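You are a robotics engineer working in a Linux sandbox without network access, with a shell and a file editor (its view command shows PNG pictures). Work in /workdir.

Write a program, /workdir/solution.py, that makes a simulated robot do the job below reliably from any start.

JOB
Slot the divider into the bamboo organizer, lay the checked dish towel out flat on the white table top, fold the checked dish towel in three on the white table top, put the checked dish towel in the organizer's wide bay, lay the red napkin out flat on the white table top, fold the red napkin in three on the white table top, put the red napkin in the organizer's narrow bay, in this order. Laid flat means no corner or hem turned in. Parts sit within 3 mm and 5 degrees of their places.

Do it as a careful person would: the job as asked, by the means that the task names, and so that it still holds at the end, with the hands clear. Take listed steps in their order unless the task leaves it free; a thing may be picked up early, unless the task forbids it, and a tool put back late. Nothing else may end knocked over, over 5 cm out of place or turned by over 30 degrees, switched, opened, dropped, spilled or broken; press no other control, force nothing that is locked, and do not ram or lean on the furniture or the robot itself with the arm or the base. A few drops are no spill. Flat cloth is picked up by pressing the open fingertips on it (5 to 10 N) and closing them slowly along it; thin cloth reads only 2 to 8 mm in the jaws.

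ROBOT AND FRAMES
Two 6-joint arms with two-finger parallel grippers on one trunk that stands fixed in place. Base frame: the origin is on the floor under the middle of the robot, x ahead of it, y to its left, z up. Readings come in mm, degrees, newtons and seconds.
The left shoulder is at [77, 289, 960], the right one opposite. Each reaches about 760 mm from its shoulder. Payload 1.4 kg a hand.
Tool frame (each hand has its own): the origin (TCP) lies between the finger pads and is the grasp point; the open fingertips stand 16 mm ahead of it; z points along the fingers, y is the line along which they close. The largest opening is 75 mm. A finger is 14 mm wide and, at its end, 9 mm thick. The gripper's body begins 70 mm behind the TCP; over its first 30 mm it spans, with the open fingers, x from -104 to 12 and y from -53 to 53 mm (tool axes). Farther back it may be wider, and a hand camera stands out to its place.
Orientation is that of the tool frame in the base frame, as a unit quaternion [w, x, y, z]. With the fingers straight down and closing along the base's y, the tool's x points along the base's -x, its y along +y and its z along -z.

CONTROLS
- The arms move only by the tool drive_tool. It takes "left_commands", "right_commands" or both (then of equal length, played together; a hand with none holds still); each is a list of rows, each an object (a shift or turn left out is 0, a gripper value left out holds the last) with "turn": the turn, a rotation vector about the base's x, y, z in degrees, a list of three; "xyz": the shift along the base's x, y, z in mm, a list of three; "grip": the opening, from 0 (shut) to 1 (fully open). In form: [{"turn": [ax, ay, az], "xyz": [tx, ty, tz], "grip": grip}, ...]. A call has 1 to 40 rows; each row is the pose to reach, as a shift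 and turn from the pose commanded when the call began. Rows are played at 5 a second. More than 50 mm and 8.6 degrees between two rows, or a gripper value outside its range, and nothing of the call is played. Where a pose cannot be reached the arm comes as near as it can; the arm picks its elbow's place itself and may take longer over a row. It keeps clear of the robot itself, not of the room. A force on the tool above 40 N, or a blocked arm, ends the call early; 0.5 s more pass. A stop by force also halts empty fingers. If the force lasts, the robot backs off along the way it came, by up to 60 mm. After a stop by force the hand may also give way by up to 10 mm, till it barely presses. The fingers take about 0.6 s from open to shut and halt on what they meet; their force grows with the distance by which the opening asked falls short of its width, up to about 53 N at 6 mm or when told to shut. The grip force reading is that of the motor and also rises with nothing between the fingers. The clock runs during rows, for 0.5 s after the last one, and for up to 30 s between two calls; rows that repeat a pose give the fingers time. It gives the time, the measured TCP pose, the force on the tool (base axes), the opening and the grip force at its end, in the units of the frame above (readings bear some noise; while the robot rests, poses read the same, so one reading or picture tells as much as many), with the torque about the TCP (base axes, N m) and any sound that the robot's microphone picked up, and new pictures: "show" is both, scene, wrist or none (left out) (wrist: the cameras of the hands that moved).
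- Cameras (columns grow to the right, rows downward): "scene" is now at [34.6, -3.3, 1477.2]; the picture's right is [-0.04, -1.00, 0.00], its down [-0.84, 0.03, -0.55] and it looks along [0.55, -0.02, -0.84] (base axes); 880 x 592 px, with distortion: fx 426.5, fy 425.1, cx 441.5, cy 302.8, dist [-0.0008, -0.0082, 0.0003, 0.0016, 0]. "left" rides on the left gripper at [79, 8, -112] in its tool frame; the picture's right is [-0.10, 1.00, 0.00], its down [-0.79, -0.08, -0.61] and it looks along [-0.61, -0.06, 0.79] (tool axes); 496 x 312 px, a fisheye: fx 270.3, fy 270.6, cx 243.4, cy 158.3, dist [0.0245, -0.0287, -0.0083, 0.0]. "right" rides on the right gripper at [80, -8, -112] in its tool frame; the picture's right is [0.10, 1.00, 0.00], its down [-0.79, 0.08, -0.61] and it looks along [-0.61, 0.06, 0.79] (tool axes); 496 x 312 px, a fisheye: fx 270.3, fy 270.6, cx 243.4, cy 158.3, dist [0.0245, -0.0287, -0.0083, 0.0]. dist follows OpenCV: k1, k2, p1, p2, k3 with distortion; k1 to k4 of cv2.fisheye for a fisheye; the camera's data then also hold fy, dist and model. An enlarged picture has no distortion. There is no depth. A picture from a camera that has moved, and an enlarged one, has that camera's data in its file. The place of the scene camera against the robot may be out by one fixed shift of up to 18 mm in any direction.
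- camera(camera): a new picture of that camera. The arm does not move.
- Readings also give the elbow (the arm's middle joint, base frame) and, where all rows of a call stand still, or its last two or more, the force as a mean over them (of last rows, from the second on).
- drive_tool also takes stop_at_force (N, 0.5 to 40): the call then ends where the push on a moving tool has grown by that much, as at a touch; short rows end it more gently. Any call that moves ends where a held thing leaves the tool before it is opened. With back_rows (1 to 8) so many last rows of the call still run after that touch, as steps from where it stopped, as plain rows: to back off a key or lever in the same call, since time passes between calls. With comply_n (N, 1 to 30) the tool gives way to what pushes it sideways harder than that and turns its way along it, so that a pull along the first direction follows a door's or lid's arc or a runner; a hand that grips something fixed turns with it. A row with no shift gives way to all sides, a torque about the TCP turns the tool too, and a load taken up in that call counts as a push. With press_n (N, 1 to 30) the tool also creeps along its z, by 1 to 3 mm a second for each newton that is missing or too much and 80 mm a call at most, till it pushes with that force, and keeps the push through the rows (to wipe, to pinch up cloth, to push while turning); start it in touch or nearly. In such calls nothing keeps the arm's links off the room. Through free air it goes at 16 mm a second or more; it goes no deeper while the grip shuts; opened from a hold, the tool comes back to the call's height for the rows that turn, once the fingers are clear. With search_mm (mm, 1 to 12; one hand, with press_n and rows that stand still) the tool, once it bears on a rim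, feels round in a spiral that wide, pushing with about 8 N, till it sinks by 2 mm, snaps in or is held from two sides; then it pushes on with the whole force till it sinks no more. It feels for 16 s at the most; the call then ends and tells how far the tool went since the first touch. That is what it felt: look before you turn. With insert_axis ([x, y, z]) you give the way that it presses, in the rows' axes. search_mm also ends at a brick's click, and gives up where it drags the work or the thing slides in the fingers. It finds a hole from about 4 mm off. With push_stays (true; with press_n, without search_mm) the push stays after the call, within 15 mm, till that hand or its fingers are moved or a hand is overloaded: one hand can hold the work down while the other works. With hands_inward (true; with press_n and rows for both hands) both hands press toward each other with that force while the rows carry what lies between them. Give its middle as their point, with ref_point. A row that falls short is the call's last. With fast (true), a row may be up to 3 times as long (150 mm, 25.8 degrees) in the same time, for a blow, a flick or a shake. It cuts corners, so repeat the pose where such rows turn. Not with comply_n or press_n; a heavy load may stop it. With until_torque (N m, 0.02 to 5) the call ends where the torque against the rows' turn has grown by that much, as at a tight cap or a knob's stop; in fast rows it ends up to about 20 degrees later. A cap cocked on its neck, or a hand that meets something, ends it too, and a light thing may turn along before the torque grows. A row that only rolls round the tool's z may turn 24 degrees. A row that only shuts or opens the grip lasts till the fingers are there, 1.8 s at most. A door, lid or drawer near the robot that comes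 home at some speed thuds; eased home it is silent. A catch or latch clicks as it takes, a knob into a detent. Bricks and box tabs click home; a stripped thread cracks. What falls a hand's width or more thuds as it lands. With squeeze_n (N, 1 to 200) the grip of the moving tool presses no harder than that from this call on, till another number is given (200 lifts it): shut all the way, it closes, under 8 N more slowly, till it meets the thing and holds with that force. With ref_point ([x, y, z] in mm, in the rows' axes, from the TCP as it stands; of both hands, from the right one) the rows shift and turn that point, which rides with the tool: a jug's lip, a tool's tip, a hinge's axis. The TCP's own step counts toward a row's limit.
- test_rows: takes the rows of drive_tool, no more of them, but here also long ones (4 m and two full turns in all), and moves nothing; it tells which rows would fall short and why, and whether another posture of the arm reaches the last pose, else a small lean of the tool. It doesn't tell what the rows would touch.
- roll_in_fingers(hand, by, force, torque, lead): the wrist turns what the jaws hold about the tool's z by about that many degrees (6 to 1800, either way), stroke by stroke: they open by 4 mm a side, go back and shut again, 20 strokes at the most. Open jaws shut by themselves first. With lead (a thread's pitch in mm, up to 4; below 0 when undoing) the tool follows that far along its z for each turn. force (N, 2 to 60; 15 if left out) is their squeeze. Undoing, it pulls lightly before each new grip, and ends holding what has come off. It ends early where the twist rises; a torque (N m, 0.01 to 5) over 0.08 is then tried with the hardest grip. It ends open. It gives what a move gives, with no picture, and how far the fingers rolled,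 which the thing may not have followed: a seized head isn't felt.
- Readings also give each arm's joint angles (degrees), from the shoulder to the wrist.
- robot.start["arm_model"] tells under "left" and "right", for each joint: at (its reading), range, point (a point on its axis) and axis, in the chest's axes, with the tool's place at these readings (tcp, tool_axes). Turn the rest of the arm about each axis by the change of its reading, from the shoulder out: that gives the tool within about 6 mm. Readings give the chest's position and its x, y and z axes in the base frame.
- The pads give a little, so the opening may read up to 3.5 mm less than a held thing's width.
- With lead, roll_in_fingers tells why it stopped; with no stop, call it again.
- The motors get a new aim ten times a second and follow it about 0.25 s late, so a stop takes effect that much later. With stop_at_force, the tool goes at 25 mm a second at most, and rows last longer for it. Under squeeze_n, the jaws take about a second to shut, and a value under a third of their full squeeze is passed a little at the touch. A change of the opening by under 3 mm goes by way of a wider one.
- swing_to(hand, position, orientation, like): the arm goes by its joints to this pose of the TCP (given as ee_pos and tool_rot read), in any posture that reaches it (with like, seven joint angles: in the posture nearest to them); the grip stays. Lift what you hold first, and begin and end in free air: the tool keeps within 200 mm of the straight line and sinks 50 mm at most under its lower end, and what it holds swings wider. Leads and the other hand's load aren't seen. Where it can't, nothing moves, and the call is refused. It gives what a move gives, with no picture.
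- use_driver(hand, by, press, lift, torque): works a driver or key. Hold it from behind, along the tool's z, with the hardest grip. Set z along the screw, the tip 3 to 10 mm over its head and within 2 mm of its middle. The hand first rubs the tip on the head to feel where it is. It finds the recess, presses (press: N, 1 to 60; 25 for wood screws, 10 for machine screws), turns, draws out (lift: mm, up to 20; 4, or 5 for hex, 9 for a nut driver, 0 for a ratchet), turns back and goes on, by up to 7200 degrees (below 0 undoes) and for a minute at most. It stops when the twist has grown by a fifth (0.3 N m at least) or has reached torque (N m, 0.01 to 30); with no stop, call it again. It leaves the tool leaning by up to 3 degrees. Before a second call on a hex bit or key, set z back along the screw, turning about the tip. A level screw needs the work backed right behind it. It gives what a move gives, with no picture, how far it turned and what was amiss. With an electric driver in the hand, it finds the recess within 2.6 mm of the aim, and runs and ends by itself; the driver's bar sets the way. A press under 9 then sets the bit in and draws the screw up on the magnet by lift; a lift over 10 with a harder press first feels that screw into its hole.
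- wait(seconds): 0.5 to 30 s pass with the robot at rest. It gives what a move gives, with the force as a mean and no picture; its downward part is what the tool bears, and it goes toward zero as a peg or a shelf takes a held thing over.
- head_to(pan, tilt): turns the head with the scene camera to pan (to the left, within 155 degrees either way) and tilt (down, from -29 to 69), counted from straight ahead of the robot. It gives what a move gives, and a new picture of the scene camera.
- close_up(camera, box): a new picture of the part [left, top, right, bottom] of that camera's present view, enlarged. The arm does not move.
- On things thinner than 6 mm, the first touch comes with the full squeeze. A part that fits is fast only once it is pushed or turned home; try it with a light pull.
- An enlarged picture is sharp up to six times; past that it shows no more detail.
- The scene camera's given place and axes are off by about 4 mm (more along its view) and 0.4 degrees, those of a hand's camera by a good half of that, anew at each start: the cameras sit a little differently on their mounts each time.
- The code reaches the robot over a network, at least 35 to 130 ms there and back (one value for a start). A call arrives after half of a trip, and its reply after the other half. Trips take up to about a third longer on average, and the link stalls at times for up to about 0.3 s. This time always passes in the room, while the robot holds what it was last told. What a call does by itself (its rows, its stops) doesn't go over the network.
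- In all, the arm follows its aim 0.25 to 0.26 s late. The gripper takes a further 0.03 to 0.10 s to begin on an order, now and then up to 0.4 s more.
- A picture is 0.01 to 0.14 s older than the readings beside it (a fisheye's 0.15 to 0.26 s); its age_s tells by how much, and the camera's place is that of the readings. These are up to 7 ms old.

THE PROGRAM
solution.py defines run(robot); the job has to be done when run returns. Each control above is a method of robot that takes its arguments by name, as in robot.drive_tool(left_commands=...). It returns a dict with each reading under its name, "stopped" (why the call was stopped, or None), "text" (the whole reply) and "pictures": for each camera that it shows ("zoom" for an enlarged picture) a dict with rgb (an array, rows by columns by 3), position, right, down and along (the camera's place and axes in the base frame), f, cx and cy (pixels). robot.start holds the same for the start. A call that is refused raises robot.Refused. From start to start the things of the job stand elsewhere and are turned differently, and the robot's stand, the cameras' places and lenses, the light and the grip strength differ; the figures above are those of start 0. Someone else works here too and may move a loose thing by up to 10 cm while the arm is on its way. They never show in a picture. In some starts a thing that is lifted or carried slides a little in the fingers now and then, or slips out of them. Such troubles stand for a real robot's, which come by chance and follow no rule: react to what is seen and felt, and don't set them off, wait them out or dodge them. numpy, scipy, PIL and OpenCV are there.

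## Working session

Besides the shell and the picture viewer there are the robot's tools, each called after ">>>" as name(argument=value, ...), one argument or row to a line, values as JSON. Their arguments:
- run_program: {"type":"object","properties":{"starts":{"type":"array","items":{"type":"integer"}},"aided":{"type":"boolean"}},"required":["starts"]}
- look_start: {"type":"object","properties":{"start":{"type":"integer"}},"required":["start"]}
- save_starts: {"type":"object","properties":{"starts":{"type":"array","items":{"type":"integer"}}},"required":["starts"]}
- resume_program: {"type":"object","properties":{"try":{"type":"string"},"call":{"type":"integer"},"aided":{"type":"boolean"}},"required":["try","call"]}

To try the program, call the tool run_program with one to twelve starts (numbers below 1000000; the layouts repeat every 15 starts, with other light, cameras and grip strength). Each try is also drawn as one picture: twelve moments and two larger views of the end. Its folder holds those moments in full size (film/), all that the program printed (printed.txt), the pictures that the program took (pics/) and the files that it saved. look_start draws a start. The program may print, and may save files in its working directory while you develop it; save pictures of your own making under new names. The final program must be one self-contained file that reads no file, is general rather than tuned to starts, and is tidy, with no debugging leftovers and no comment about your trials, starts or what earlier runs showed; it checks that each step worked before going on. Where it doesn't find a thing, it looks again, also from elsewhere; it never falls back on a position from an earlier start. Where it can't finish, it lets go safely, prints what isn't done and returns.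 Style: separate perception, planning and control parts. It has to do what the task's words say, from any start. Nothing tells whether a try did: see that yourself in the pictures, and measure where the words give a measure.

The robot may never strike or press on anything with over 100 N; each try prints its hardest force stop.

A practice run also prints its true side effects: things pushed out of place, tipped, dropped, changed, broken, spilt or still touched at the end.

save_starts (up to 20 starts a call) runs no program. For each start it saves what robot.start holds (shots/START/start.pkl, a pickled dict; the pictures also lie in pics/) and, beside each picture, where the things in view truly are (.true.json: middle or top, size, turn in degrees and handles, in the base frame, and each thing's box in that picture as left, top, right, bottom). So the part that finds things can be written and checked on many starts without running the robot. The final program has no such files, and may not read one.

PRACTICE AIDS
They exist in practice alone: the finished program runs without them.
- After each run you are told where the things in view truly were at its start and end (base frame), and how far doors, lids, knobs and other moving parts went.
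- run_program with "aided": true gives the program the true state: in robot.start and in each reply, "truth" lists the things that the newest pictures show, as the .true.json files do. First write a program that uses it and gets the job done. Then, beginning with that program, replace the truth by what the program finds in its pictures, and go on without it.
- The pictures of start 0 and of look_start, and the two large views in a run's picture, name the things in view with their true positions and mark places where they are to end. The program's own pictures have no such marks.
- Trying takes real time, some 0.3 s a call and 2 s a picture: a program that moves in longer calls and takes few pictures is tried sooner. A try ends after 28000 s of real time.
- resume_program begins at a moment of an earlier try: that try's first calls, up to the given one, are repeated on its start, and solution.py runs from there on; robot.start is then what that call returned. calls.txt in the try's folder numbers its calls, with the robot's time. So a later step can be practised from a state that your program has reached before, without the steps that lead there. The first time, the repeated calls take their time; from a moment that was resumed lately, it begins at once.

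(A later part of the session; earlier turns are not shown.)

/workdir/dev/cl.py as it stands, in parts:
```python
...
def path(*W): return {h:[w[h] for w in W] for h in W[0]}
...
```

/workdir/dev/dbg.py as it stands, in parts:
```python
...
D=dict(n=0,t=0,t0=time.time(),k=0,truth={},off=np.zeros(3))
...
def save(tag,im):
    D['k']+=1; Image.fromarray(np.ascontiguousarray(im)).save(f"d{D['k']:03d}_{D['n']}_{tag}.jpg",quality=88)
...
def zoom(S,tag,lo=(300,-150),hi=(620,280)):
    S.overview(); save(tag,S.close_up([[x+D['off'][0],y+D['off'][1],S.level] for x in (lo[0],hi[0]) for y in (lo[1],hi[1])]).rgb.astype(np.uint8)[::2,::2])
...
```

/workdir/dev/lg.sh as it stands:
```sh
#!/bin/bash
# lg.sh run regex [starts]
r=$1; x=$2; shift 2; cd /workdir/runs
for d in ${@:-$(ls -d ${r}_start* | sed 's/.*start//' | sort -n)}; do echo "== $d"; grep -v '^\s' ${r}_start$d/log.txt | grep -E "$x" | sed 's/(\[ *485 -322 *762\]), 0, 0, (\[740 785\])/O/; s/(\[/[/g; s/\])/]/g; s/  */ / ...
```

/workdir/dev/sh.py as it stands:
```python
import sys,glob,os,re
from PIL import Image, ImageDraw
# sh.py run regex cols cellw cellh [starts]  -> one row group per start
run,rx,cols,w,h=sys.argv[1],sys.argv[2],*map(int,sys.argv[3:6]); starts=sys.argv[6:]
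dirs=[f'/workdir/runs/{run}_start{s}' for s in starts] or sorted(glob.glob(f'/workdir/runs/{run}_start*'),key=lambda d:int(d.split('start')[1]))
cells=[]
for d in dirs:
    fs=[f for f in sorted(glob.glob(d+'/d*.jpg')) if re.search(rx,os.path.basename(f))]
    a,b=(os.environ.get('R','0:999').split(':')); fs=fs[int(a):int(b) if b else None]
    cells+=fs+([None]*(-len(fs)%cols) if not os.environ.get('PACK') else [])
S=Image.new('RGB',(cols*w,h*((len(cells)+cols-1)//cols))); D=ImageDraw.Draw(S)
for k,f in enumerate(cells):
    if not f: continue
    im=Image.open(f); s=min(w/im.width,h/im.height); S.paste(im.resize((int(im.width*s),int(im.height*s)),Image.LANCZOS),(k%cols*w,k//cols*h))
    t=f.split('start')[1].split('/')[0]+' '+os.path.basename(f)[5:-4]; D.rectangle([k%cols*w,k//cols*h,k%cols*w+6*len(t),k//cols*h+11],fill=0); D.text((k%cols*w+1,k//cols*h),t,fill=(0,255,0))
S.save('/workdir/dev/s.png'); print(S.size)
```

```bash
cd /workdir; cat > dev/ends.py <<'E'
import sys,glob,os
from PIL import Image, ImageDraw
run=sys.argv[1]; ds=sorted(glob.glob(f'/workdir/runs/{run}_start*'),key=lambda d:int(d.split('start')[1])); cols=int(sys.argv[2]) if len(sys.argv)>2 else 4
w=1600//cols; h=int(w*0.8); S=Image.new('RGB',(1600,h*-(-len(ds)//cols))); D=ImageDraw.Draw(S)
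for i,d in enumerate(ds):
    f=sorted(glob.glob(d+'/pics/*zoom.png'),key=lambda f:int(os.path.basename(f).split('_')[0]))[-1]; im=Image.open(f); W,H=im.size
    S.paste(im.crop((W*0.08,0,W*0.92,H)).resize((w,h),Image.LANCZOS),(w*(i%cols),h*(i//cols))); D.text((w*(i%cols)+2,h*(i//cols)),d.split('start')[1],fill=(0,0,0))
S.save('/workdir/dev/s.png')
E
python3 dev/ends.py 047; W=105 dev/lg.sh 047 'look|edge' | sed 's/| true.*//; s/ c \[[^]]*\]//' | awk '/^==/{printf "\n%s:",$2;next} /edge/{printf " [%s]",$4;next} {s=""; for(i=1;i<=NF;i++){if($i=="slack")s=$(i+1); if($i=="fold")f=$(i+1); if($i=="cover")c=$(i+1)}; printf " %s%s/%d/%d",substr($4,1,1),c,s=="inf"?999:s,f}'
```

```text
2003: c0.29/999/136 c0.3/999/135 c0.77/999/182 c0.99/16/246 [hang] c1.03/4/255 c0.37/268/15 c0.26/999/71 c0.34/999/11 c0.34/999/11 c0.35/999/16 c0.34/258/15 r0.28/999/135 r0.28/999/135 r0.62/999/153 r0.95/13/158 [hang] r1.0/4/158 r0.33/164/4 r0.25/162/65 r0.3/178/12 r0.3/177/12
2004: c0.29/999/136 c0.29/999/136 c0.76/999/195 c0.96/20/242 [hang] c1.01/5/252 c0.36/251/8 c0.27/999/66 c0.34/274/7 c0.34/273/8 r0.27/999/137 r0.28/999/136 r0.62/999/151 r0.69/999/149 r0.82/999/154 r0.96/6/156 [hang] r0.99/5/159 r0.34/164/5 r0.25/162/72 r0.32/999/12 r0.31/999/12
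2005: c0.29/999/136 c0.29/999/135 c0.77/999/179 c0.98/20/241 [hang] c1.02/3/252 c1.02/3/252 c0.37/255/13 c0.27/999/61 c0.38/999/16 c0.38/999/15 r0.27/999/136 r0.28/999/136 r0.62/999/150 r0.96/8/155 [hang] r0.98/9/156 r0.99/8/157 r0.99/3/158 r0.33/165/3 r0.24/164/69 r0.3/172/12 r0.3/173/12
2006: c0.29/999/137 c0.29/999/136 c0.78/999/184 c0.98/18/242 [hang] c1.02/4/252 c0.35/999/20 c0.25/999/68 c0.33/999/19 c0.33/999/19 r0.27/999/137 r0.28/999/136 r0.62/999/150 r0.96/8/156 [hang] r0.99/4/158 r0.33/164/3 r0.24/164/70 r0.31/999/17 r0.3/999/19
2007: c0.29/999/136 c0.3/999/135 c0.78/999/194 c0.98/19/243 [hang] c1.03/4/254 c0.36/248/5 c0.25/999/79 c0.33/999/10 c0.33/999/10 r0.28/999/136 r0.28/999/135 r0.65/999/152 r0.94/13/155 [hang] r0.99/4/158 r0.33/165/3 r0.22/164/82 r0.31/184/9 r0.3/999/10
2008: c0.29/999/137 c0.29/999/136 c0.77/999/192 c0.98/17/243 [hang] c1.02/4/254 c0.36/999/7 c0.27/999/67 c0.33/999/13 c0.33/999/12 r0.28/999/136 r0.28/999/136 r0.62/88/152 r0.8/48/159 [hang] r0.99/4/159 r0.33/166/2 r0.24/163/69 r0.29/173/13 r0.29/174/13
2009: c0.29/999/137 c0.3/999/136 c0.77/999/179 c0.99/16/245 [hang] c1.03/4/254 c0.36/247/6 c0.27/999/68 c0.34/272/7 c0.33/272/7 c0.35/275/11 c0.34/275/9 c0.34/278/9 c0.33/278/10 r0.28/999/136 r0.28/999/135 r0.62/999/153 r0.75/999/156 r0.78/60/157 [hang] r1.0/4/161 r1.0/6/160 r0.33/164/3 r0.24/163/70 r0.31/171/11 r0.31/171/11 r0.31/174/11 r0.31/999/11
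2010: c0.29/999/136 c0.29/999/136 c0.79/999/206 c0.98/21/247 [hang] c1.02/4/254 c0.35/999/12 c0.26/999/63 c0.34/999/16 c0.34/255/15 r0.28/999/136 r0.28/999/135 r0.62/999/152 r0.97/9/157 [hang] r1.0/3/159 r0.33/163/3 r0.24/162/67 r0.25/183/23 r0.25/183/23
```

View /workdir/dev/s.png

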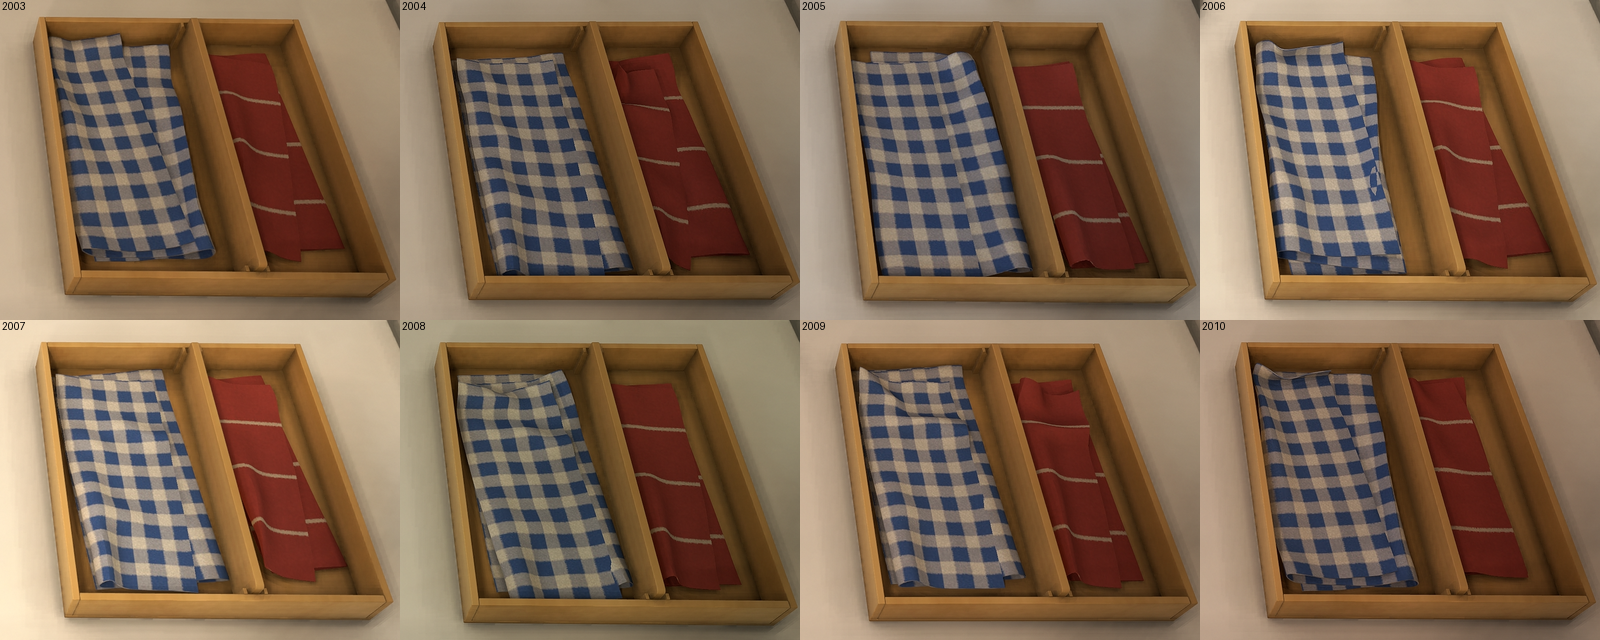

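```bash
cd /workdir; PACK=1 python3 dev/sh.py 047 'clamp|hangr|laid' 6 266 150
```

```text
(1596, 1200)
```

View /workdir/dev/s.png

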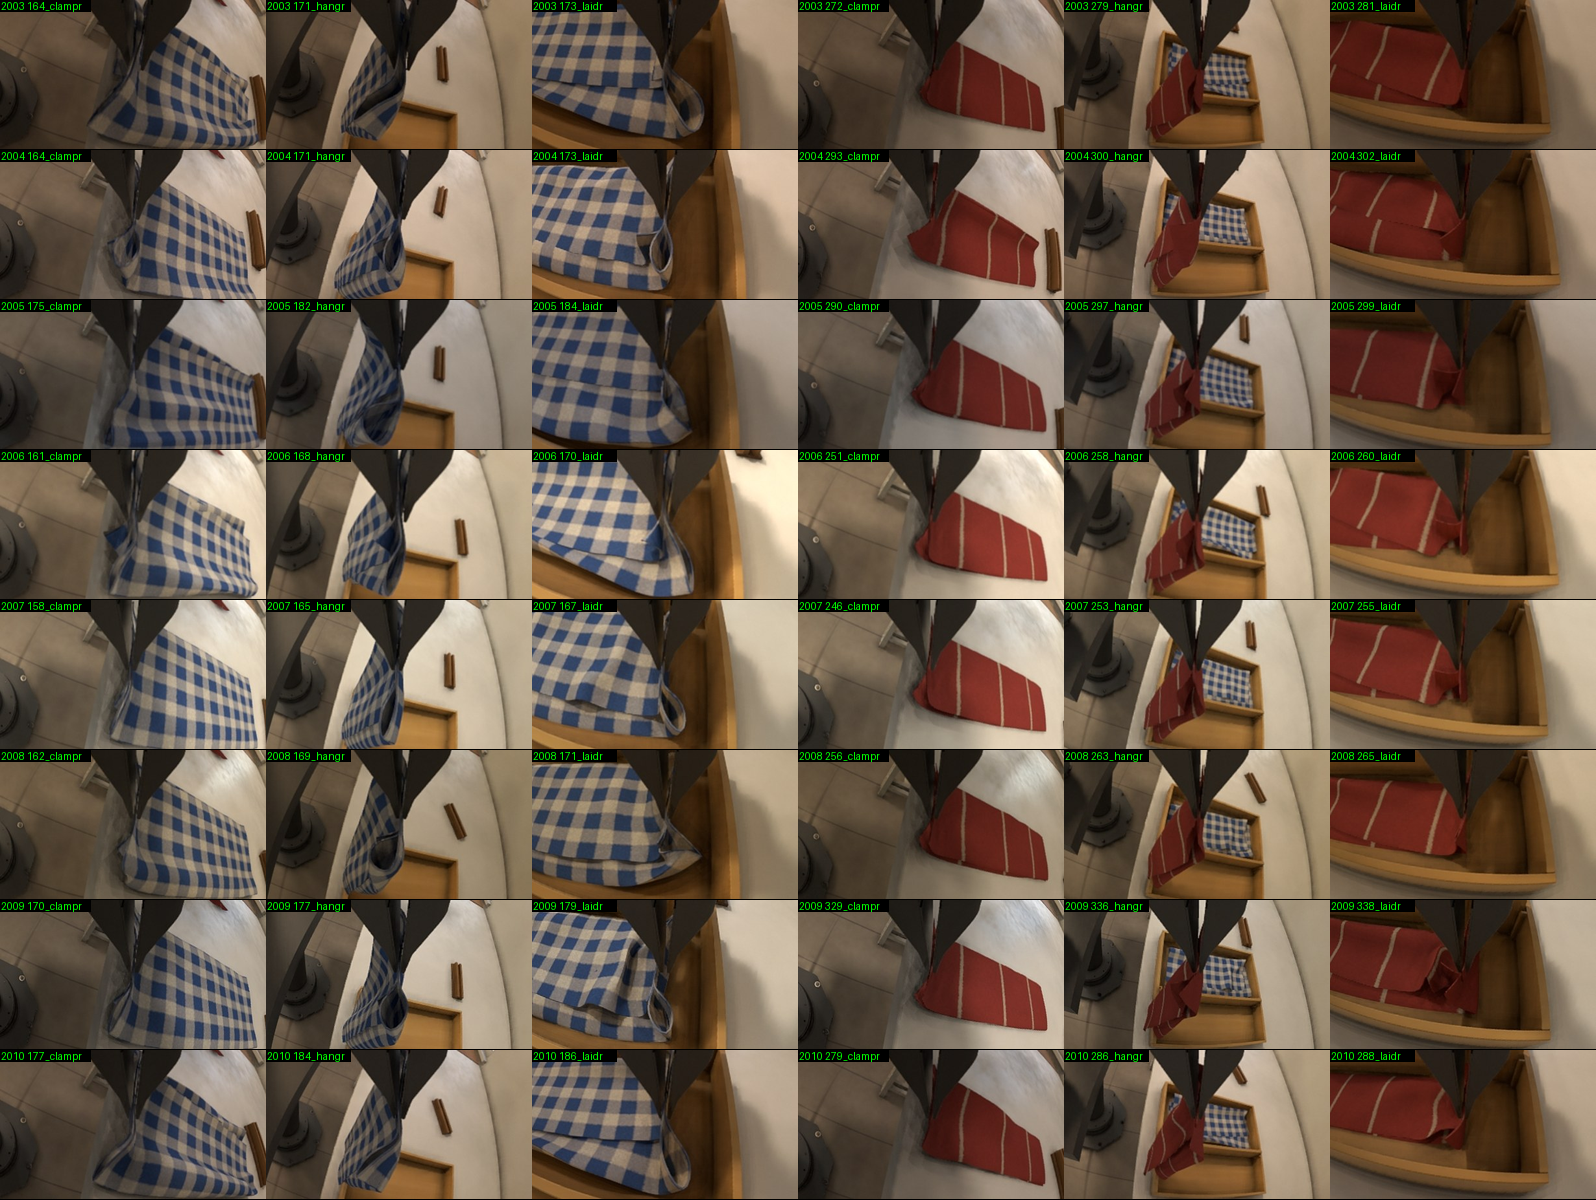

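```bash
cd /workdir; R=0:2 PACK=1 python3 dev/sh.py 047 '_end' 4 400 225; grep -h 'keep fold' runs/047_start*/log.txt | tr '\n' ' ';  grep -h 'keep flat' runs/047_start*/log.txt | tr '\n' ' '; for s in 2003 2004 2005 2006 2007 2008 2009 2010; do grep -E '\] (end|fold) \{' runs/047_start$s/log.txt | head -2 | cut -c1-150; done
```

```text
(1600, 900)
[150 t=217] keep foldc [258 t=404] keep foldr [150 t=212] keep foldc [278 t=409] keep foldr [161 t=239] keep foldc [276 t=426] keep foldr [147 t=206] keep foldc [237 t=360] keep foldr [144 t=214] keep foldc [231 t=365] keep foldr [148 t=223] keep foldc [239 t=381] keep foldr [155 t=220] keep foldc [314 t=455] keep foldr [159 t=227] keep foldc [261 t=388] keep foldr [129 t=179] keep flatc [237 t=358] keep flatr [129 t=174] keep flatc [257 t=374] keep flatr [140 t=193] keep flatc [255 t=389] keep flatr [126 t=165] keep flatc [216 t=321] keep flatr [126 t=179] keep flatc [213 t=328] keep flatr [127 t=176] keep flatc [218 t=343] keep flatr [134 t=182] keep flatc [293 t=424] keep flatr [138 t=184] keep flatc [240 t=353] keep flatr [129 t=179] fold {'left': (([566., 124.]), 0, (20.0)), 'right': (([323.4, 126.2]), 0, (14.0))}
[142 t=209] end {'left': (([563.4, -19.8, 756.4]), -15, 2.6), 'right': (([322.5, -15.1, 755.3]), 28, 2.7)}
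[129 t=174] fold {'left': (([557.7, 123. ]), 0, (14.0)), 'right': (([319.4, 123.3]), 15, (14.0))}
[142 t=204] end {'left': (([557.7, -22.6, 758.9]), -24, 2.6), 'right': (([322. , -18.5, 756.5]), 27, 2.9)}
[140 t=193] fold {'left': (([561. , 119.5]), 0, (26.0)), 'right': (([322.6, 119.7]), 0, (20.0))}
[153 t=227] end {'left': (([561.5, -21.8, 756.2]), -8, 2.1), 'right': (([323.1, -22. , 756.3]), 28, 2.5)}
[126 t=165] fold {'left': (([569.8, 123.7]), -1, (26.0)), 'right': (([329.5, 126.6]), -1, (20.0))}
[139 t=194] end {'left': (([569.7, -16.5, 756. ]), -8, 2.9), 'right': (([329.4, -13.7, 756.7]), 28, 2.0)}
[126 t=179] fold {'left': (([572.2, 122.4]), -1, (26.0)), 'right': (([332.5, 125.7]), -1, (26.0))}
[136 t=206] end {'left': (([571.4, -20.8, 756.3]), -11, 2.5), 'right': (([329. , -16.6, 753.9]), 28, 2.4)}
[127 t=176] fold {'left': (([573.2, 123.1]), -1, (26.0)), 'right': (([333.4, 126.1]), -1, (20.0))}
[140 t=211] end {'left': (([572.7, -19.3, 756.7]), -8, 3.1), 'right': (([332.7, -15.7, 757. ]), 28, 2.4)}
[134 t=182] fold {'left': (([572.4, 123.1]), 0, (26.0)), 'right': (([330.5, 121.5]), 0, (20.0))}
[147 t=212] end {'left': (([574. , -20. , 753.9]), -11, 2.6), 'right': (([331.1, -23.3, 753.4]), 28, 2.6)}
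[138 t=184] fold {'left': (([557. , 124.7]), 0, (20.0)), 'right': (([319.7, 126.2]), 0, (14.0))}
[151 t=214] end {'left': (([557.4, -16.6, 756. ]), -13, 2.7), 'right': (([316.9, -16.3, 755.1]), 28, 2.2)}
```

View /workdir/dev/s.png

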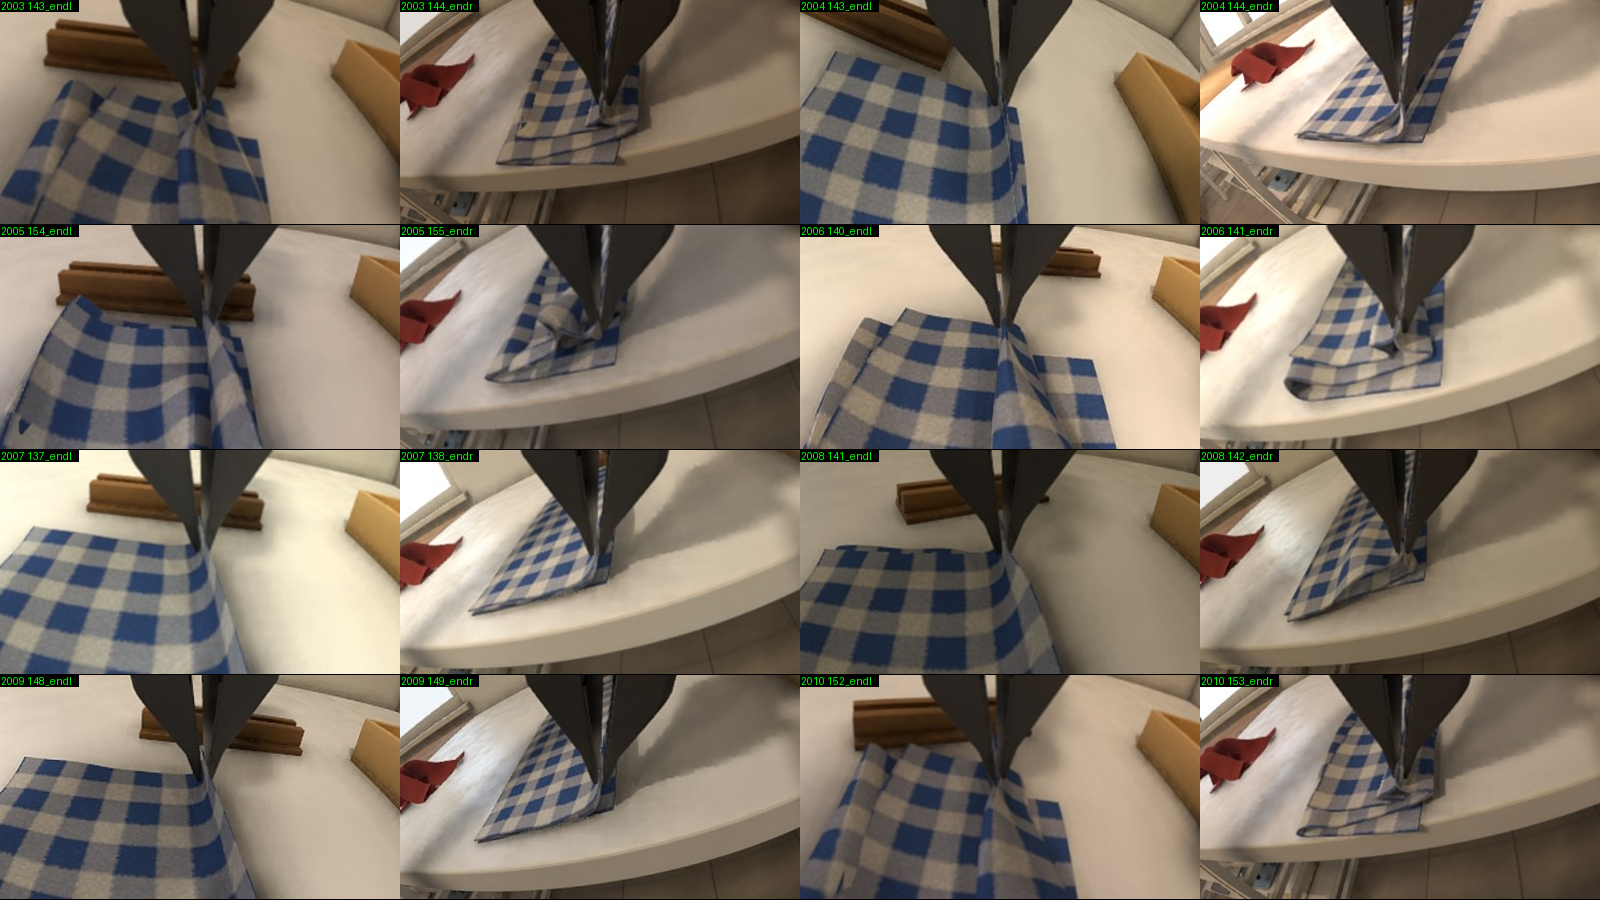

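```bash
cd /workdir; ls; ls dev src; wc -l src/*.py; cat dev/mk.sh; cat dev/dbg.py
```

```text
__pycache__
dev
pics
runs
shots
solution.py
src
src_old1
start0
dev:
al_1.pkl
al_26.pkl
al_28.pkl
al_3.pkl
al_48.pkl
al_7.pkl
an1.py
an2.py
an3.py
cal.pkl
cal.py
cal2.py
cal3.py
cal4.py
cal5.py
cal6.py
cal7.py
cl.py
ctl.py
dbg.py
divreach.py
e1.py
e2.py
e3.py
e4.py
e5.py
e6.py
e7.py
ed.py
ends.py
err_0_left.pkl
err_0_right.pkl
err_14_left.pkl
err_14_right.pkl
err_6_left.pkl
err_6_right.pkl
hp.py
kin.py
lg.sh
lib.py
m0.png
m1.png
m2.png
mk.sh
off.py
pl.py
queue.txt
s.png
s1.png
s2.png
sh.py
sheet.py
show.sh
src_040
src_045
t1.py
t10.py
t11.py
t12.py
t13.py
t14.py
t2.py
t20.py
t21.py
t22.py
t3.py
t30.py
t31.py
t32.py
t33.py
t34.py
t35.py
t36.py
t37.py
t38.py
t39.py
t4.py
t40.py
t41.py
t42.py
t43.py
t44.py
t45.py
t46.py
t47.py
t5.py
t6.py
t7.py
t8.py
t9.py
x1.py
x10.py
x11.py
x12.py
x2.py
x3.py
x4.py
x5.py
x6.py
x7.py
x8.py
x9.py
y1.py
y2.py
y3.py
y4.py
y5.py
y6.py
y7.py
y8.py
y9.py
zc.py

src:
a_base.py
b_see.py
c_plan.py
d_ctl.py
e_look.py
e_retry.py
f_div.py
g_cloth.py
h_run.py
  232 src/a_base.py
  516 src/b_see.py
  338 src/c_plan.py
  204 src/d_ctl.py
  161 src/e_look.py
   21 src/e_retry.py
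  146 src/f_div.py
  191 src/g_cloth.py
   19 src/h_run.py
 1828 total
#!/bin/bash
# solution.py = src parts + the given dev files
cd /workdir; cat src/[a-z]_*.py > solution.py; for f in "$@"; do cat dev/$f >> solution.py; done; python3 -m py_compile solution.py && date


# ---- dev hooks
import os,time,pickle,traceback
from PIL import Image
np.set_printoptions(precision=1,suppress=True,linewidth=220)
START=int(re.search(r'start(\d+)',os.getcwd()).group(1)) if re.search(r'start(\d+)',os.getcwd()) else 0
D=dict(n=0,t=0,t0=time.time(),k=0,truth={},off=np.zeros(3))
def log(*a):
    with open('log.txt','a') as f: print(f"[{D['n']} t={D['t']:.0f}]",*[round(float(x),2) if isinstance(x,(float,np.floating)) else str(x).replace("array","").replace("np.float64","") for x in a],file=f)
_call=Arms.call
def call(self,control,**a):
    r=_call(self,control,**a); D['n']+=1; D['t']=self.state['time']; D['arms']=self
    for t in r.get('truth',[]) or []: D['truth'][t['name']]=t
    if control=='drive_tool':
        for l in r['text'].split('\n'):
            if not any(k in l for k in ('time:','_ee_pos','_tool_rot','wrist_force','ft_torque','_opening','finger_force','joint angles','_elbow','chest','head pan','mean force','joints allow','stops so far','truth','picture','as was asked')): log('   !',l[:170])
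    return r
Arms.call=call
_si=Setback.__init__
def _init(self,*a): Exception.__init__(self,*a); log('SETBACK',*a)
Setback.__init__=_init
def truth(name):
    for k,t in D['truth'].items():
        if name in k: return t
def save(tag,im):
    D['k']+=1; Image.fromarray(np.ascontiguousarray(im)).save(f"d{D['k']:03d}_{D['n']}_{tag}.jpg",quality=88)
def top_rgb(pic,v):
    px=pic.project(v.points).astype(np.float32); return cv2.remap(pic.rgb,px[...,0],px[...,1],cv2.INTER_LINEAR).astype(np.uint8)[::-1,::-1].copy()
def draw(pic,s,marks=()):
    v=s.view; im=top_rgb(pic,v); H,W=im.shape[:2]; P=lambda p:(int(round(W-1-(p[1]-v.low[1]))),int(round(H-1-(p[0]-v.low[0]))))
    for p in s.line[::4]: cv2.circle(im,P(p),0,(0,255,0),-1)
    for c in s.corners:
        cv2.circle(im,P(c.point),3,(255,0,255),1); cv2.putText(im,f'{c.flaw:.1f}',P(c.point+c.outward*14+[0,10]),0,0.4,(255,0,0),1)
    return im
def over(pic,boxes,tag):
    im=pic.rgb.astype(np.uint8).copy()
    for b in boxes:
        c=b.corners()
        for i,j in Box.EDGES:
            for p in pic.project(np.linspace(c[i],c[j],2+int(norm(c[i]-c[j])/6))): cv2.circle(im,(int(round(p[0])),int(round(p[1]))),0,(0,255,0),-1)
    save(tag,im)
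_find=Station.find_cloth
def find_cloth(self,cloth,*a):
    s=_find(self,cloth,*a); save('look'+cloth.name[0],draw(self.picture,s)); t=truth(cloth.name); h=s.sheet; o=D['off'][:2]
    log('look',cloth.name[:3],'cover',s.cover,'c',h.centre-o,np.array([h.depth,h.span]),'yaw',h.yaw,'slack',s.slack(),'fold',s.fold_error(),'| true',*([np.array(t['corners']).astype(int).tolist(),t['top_z']] if t else [])); return s
Station.find_cloth=find_cloth
_survey=Station.survey
def survey(self):
    _survey(self); t=truth('bamboo org'); D['off']=self.organizer.centre-(t['centre'] if t else [485,-322,762])-[0,0,0.5]; log('survey',D['off'],self.slot,self.front-D['off'][0])
Station.survey=survey
_fd=fit_divider
def fit_divider(picture,guess,gate):
    b,ag=_fd(picture,guess,gate); over(picture,[b],'div'); t=truth('divider') or {}
    log('divider fit',(b.centre-guess.centre),ag,'meas',b.centre-D['off'],b.yaw,np.degrees(b.rot[2,0]),'true',t.get('centre'),t.get('yaw'),t.get('foot_top_z')); return b,ag
_fa=fit_arm_errors
def fit_arm_errors(e,v,t,o):
    _fa(e,v,t,o)
    if t: log('cal',e.hand,e.values)
def tlog(S,tag):
    if not D['truth']: return
    S.overview(); log(tag,*[(np.array(t['centre'],int),int(t['yaw']),t['tilt'],np.array(t['foot_top_z'],int)) for t in (truth('divider'),truth('slotted') if tag[:4] in 'open clos lift' else truth('bamboo org')) if t],S.arms.force('right'),S.arms.opening('right'))
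def snap(arms,hand,tag):
    save(tag+hand[0],arms.call('camera',camera=hand)['pictures'][hand]['rgb'][:230,40:450][::-1,::-1])
def zoom(S,tag,lo=(300,-150),hi=(620,280)):
    S.overview(); save(tag,S.close_up([[x+D['off'][0],y+D['off'][1],S.level] for x in (lo[0],hi[0]) for y in (lo[1],hi[1])]).rgb.astype(np.uint8)[::2,::2])
def guarded(f):
    def run(robot):
        try: f(robot)
        except Exception: log(traceback.format_exc()[-900:]); print('EXC')
        log('end real',time.time()-D['t0'])
    return run
def keep(S,name='state'):
    pickle.dump(dict(n=D['n'],off=D['off'],plain={k:getattr(S,k) for k in('gaze','level','front','slot')},boxes={k:vars(getattr(S,k)) for k in('organizer','rest') if getattr(S,k)},err={h:vars(e) for h,e in S.arms.errors.items()}),open(name+'.pkl','wb')); log('keep',name)
def restore(robot,f):
    S=Station(robot); d=pickle.load(open(f,'rb')); vars(S).update(d['plain']); vars(S).update({k:Box(**v) for k,v in d['boxes'].items()}); D['off']=d['off']
    for h,e in d['err'].items(): vars(S.arms.errors[h]).update(e)
    return S
def variant():
    import fcntl
    with open('/workdir/dev/queue.txt','r+') as f:
        fcntl.flock(f,fcntl.LOCK_EX); L=f.read().strip().split('\n'); f.seek(0); f.truncate(); f.write('\n'.join(L[1:]))
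    log(L[0]); return eval('dict('+L[0]+')')
def side_view(A,tag):
    save(tag,A.call('close_up',camera='scene',box=[290,190,590,490])['pictures']['zoom']['rgb'][::2,::2]); snap(A,'right',tag)
```

```bash
cd /workdir; cat src/g_cloth.py src/h_run.py src/e_retry.py
```

```text
# ---------------------------------------------------------------------------------------------
# The job: flattening, folding and stowing a cloth
# ---------------------------------------------------------------------------------------------

def set_down(station, goals, press):
    """Lower the fingertips from just above these poses till they press on the cloth."""
    station.arms.move({hand: [goal.shifted(UP * height) for height in (12, 6)] for hand, goal in goals.items()}, [60, SLOW])
    station.arms.touch_down(goals, press)


def land(station, sighting, goals, opening, press, thickness=1.0):
    """Set fingertips on the cloth, see through the hands' cameras where they truly are, and mend that."""
    arms = station.arms
    for hand in goals:
        arms.errors[hand].trim[:] = 0
    arms.approach({hand: goal.shifted(UP * 22) for hand, goal in goals.items()}, dict.fromkeys(goals, opening))
    set_down(station, goals, press)
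    for hand in goals:
        pose, trim = arms.pose(hand), arms.errors[hand].trim
        sunk = station.level + thickness / 2 + 7 * abs(pose.rot[2, 0]) - pose.tip[2]
        trim[2] = np.clip(sunk, -8, 8)
        shift, likeness = match_views(sighting, arms.hand_picture(hand), arms.pose(hand), arms.opening(hand),
                                      station.level + thickness)
        log('match', hand, shift, likeness, 'z', sunk, 'off', pose.tip[:2] - shift - goals[hand].tip[:2])  # dev
        if likeness < 0.45:
            raise Setback(f"the {sighting.cloth.name} is not where it was seen")
        if likeness > 0.75 and sunk > -12:
            trim[:2] = -shift
    astray = {hand: goal for hand, goal in goals.items() if norm((arms.pose(hand).tip - goal.tip)[:2]) > 4}
    if astray:
        arms.shift({hand: UP * 14 for hand in astray}, 60)
        set_down(station, astray, press)


def slide_cloth(station, sighting, ways, thickness=1.0, press=3.5):
    """Take the cloth along the table under the shut fingertips."""
    if ways is None:
        raise Setback(f"the {sighting.cloth.name} is out of reach")
    log('slide', {hand: (way[0].tip[:2] - D['off'][:2], way[-1].tip[:2] - D['off'][:2]) for hand, way in ways.items()})  # dev
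    land(station, sighting, {hand: way[0] for hand, way in ways.items()}, 0, press, thickness)
    station.arms.slide(ways, press)


def pinch_up(station, sighting, pinches):
    """Pinch the cloth with each hand; a hand that gets nothing tries again."""
    arms = station.arms
    for attempt, (roll, press) in enumerate(((0, 7), (-1.5, 9), (1.5, 9), (0, 12))):
        goals = {hand: pinch.pose(station.level + 0.5, roll) for hand, pinch in pinches.items()}
        if attempt:
            set_down(station, goals, press)
        else:
            land(station, sighting, goals, PLEAT_WIDTH, press)
        arms.gather(pinches, press)
        log('pinched', {hand: arms.opening(hand) for hand in pinches})  # dev
        pinches = {hand: pinch for hand, pinch in pinches.items() if arms.opening(hand) < 0.45}
        if not pinches:
            return
        arms.smooth_out(pinches)
    raise Setback(f"the fingers do not get hold of the {sighting.cloth.name}")


def flatten(station, cloth):
    """Draw the corners out till the cloth lies flat in its place; gives it as last seen.

    What is still turned in then is let hang over the table's edge, where it falls open; a square cloth is turned
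    to bring each of its hems there.
    """
    tried, best, idle, hung = Counter(), 0.0, 0, False
    for attempt in range(20):
        sighting, home = station.search(station.find_cloth, cloth), station.home(cloth)
        slack, sheet, scene = sighting.slack(), sighting.sheet, (station.level, station.obstacles)
        placed = norm(sheet.corners() - home.corners()).max() < 20 and sheet.corners()[:, 0].min() > station.front + 3
        if slack < 5.5 + attempt / 4 and placed:
            return sighting
        idle, best = 0 if sighting.cover > best + 0.015 else idle + 1, max(best, sighting.cover)
        if not idle:
            tried.clear()
        squared = slack < 70 and abs(sighting.turned()) < 10
        ways = None
        if slack > 5.5 and (squared or (idle > 1 and sighting.cover > 0.7)):
            narrow = cloth.length - sheet.span > 18 and cloth.width - sheet.depth < 10
            if cloth.length == cloth.width and (narrow or hung and slack > 15):
                ways, hung = plan_quarter_turn(sighting, home, *scene), False
                log('edge turn', ways is not None)  # dev
            elif not hung or idle > 3:
                ways, hung, best = plan_edge_hang(sighting, home, *scene, station.front), True, 0.0
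                log('edge hang', ways is not None)  # dev
        slide_cloth(station, sighting, ways or plan_slides(sighting, home, *scene, station.front, tried))
    raise Setback(f"the {cloth.name} does not lie flat")


def fold_in_three(station, sighting):
    """Lift the flat cloth by the crease after its left third and lay that on the right hem."""
    arms, sheet = station.arms, sighting.sheet
    pinches = plan_crease_hold(sighting, station.level, station.obstacles)
    if pinches is None:
        raise Setback(f"the hands cannot reach both ends of the {sighting.cloth.name}'s crease")
    log('fold', {h: (p.spot - D['off'][:2], round(p.yaw), p.pitch) for h, p in pinches.items()})  # dev
    pinch_up(station, sighting, pinches)
    rise, over = fold_arc(sheet.span / 3)
    arms.move(carrying(pinches, sheet, rise, station.level), 70, hold=1)
    arms.move(carrying(pinches, sheet, over, station.level), 70, hold=1)
    log('end', {h: (arms.pose(h).tip - D['off'], round(np.degrees(np.arcsin(arms.pose(h).rot[2, 1]))), arms.opening(h)) for h in SIDE})  # dev
    [snap(arms, hand, 'end') for hand in SIDE]  # dev
    arms.stand(SIDE, 2, dict.fromkeys(SIDE, 20))
    arms.move(carrying(pinches, sheet, over[-1] + np.array([(-30, 0, 0), (-34, 35, 0)]), station.level), 60)


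def take_strip(station, sighting):
    """Let the folded strip's end jut over the table's edge and clamp all its layers there; gives the place on the edge."""
    arms, sheet = station.arms, sighting.sheet
    slide_cloth(station, sighting, plan_overhang(sighting, station.level, station.obstacles, station.front), thickness=6)
    edge = at_height([station.front, sheet.centre[1]], station.level)
    poses, widths = scooping(edge)
    arms.move({"right": [arms.pose("right").shifted(UP * 25), poses[0]]}, CARRY, {"right": FULL_OPENING})
    arms.move({"right": poses[1:2]}, 60, hold=2)
    snap(arms, 'right', 'dip')  # dev
    arms.move({"right": poses[2:3]}, SLOW, hold=2)
    arms.work_through("right", poses[2:], widths[2:])
    snap(arms, 'right', 'clamp'); log('clamped', arms.opening('right'))  # dev
    if arms.opening("right") < 2.0:
        raise Setback(f"the fingers do not get hold of the folded {sighting.cloth.name}")
    return edge


def stow(station, sighting):
    """Take the folded strip by its near end and lay it into its bay."""
    arms, cloth = station.arms, sighting.cloth
    station.find_organizer()
    edge = take_strip(station, sighting)
    tail = station.look_for(station.find_cloth, cloth, 4).line[:, 0]
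    hanging = np.clip(np.percentile(tail, 92) - arms.pose("right").tip[0], cloth.width - 70, cloth.width - 20)
    log('hanging', np.percentile(tail, 92) - arms.pose("right").tip[0], 'bite', cloth.width - hanging)  # dev
    arms.move({"right": stowing_ways(edge, cloth, hanging, station.bay(cloth), station.level)[0]}, 100, hold=2)
    arms.errors["right"].trim[:] = 0
    for _ in range(3):
        _, crossing, laying, wiping = stowing_ways(edge, cloth, hanging, station.bay(cloth), station.level)
        arms.move({"right": crossing}, CARRY, hold=2)
        if station.organizer_stays():
            break
        arms.move({"right": crossing[:1]}, CARRY, hold=2)
        station.look_for(station.find_organizer)
    snap(arms, 'right', 'hang'); log('hang', arms.opening('right'))  # dev
    arms.move({"right": laying}, [CARRY, CARRY, 80, 80, 80, 80], hold=2)
    log('laid', arms.pose('right').tip - D['off'], arms.opening('right')); snap(arms, 'right', 'laid')  # dev
    arms.stand(["right"], 3, {"right": 22})
    arms.move({"right": wiping}, 60)


def nudge(station, sighting, shift):
    """Draw a strip along the floor of its bay."""
    ways = plan_nudge(sighting, station.bay(sighting.cloth), shift, station.level)
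    if ways is None:
        raise Setback(f"the fingers cannot reach the {sighting.cloth.name} in its bay")
    station.arms.approach({"right": ways["right"][0].shifted(UP * 22)}, {"right": 0})
    set_down(station, {"right": ways["right"][0]}, 3.5)
    station.arms.slide(ways, 3.5, 40)


def put_away(station, cloth, done):
    """Look how the cloth lies and take the step that this calls for, till it lies folded in its bay."""
    reason, nudges = "it does not come to lie well", 0
    for _ in range(12):
        try:
            sighting = station.search(station.find_cloth, cloth, 6)
            station.find_organizer()
            if done[cloth] and station.bay(cloth).beyond(sighting.middle) < 0:
                sighting = station.find_cloth(cloth, ORGANIZER_FLOOR + 4)
                shift = misplacement(sighting, station.bay(cloth))
                zoom(station, 'done', (320, -480), (680, -160)); log(truth(cloth.name))  # dev
                if shift is None or nudges == 3:
                    done[cloth] = 3
                    return
                nudges += 1
                nudge(station, sighting, shift)
            elif done[cloth] and sighting.fold_error() < 22:
                done[cloth] = 2
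                keep(station, 'fold' + cloth.name[0])  # dev
                stow(station, sighting)
            else:
                done[cloth] = 0
                sighting = flatten(station, cloth)
                done[cloth] = 1
                keep(station, 'flat' + cloth.name[0])  # dev
                fold_in_three(station, sighting)
        except Setback as setback:
            reason = setback
            let_go(station)
    raise Setback(reason)


def run(robot):
    station, done = Station(robot), Counter()
    try:
        get_ready(station)
        slot_divider(station)
        done["divider"] = 1
        keep(station, 's0')  # dev
        for cloth in (TOWEL, NAPKIN):
            put_away(station, cloth, done)
        print("Done: the divider is in its slot, and both cloths lie folded in their bays.")
    except Setback as setback:
        with suppress(Setback):
            let_go(station)
        left = ["slot the divider"][done["divider"]:]
        for cloth in (TOWEL, NAPKIN):
            left += [f"{step} the {cloth.name}" for step in ("lay flat", "fold", "stow")][done[cloth]:]
        print(f"Stopped, as {setback}. Not done: {', '.join(left)}.")


def let_go(station):
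    """Lower whatever the hands hold to just over what lies below, open them and draw back."""
    arms = station.arms
    holding = [hand for hand in SIDE if 0.45 < arms.opening(hand) < 15]
    if holding:
        with suppress(Setback):
            arms.move({hand: [lowered(arms.pose(hand), station.level, station.obstacles)] for hand in holding}, 80)
        arms.stand(holding, 3, dict.fromkeys(holding, 30), heed_slips=False)
    arms.park()


def retry(station, count, step, *arguments):
    """Try a step up to `count` times, letting go in between."""
    for _ in range(count - 1):
        try:
            return step(station, *arguments)
        except Setback:
            let_go(station)
    return step(station, *arguments)
```

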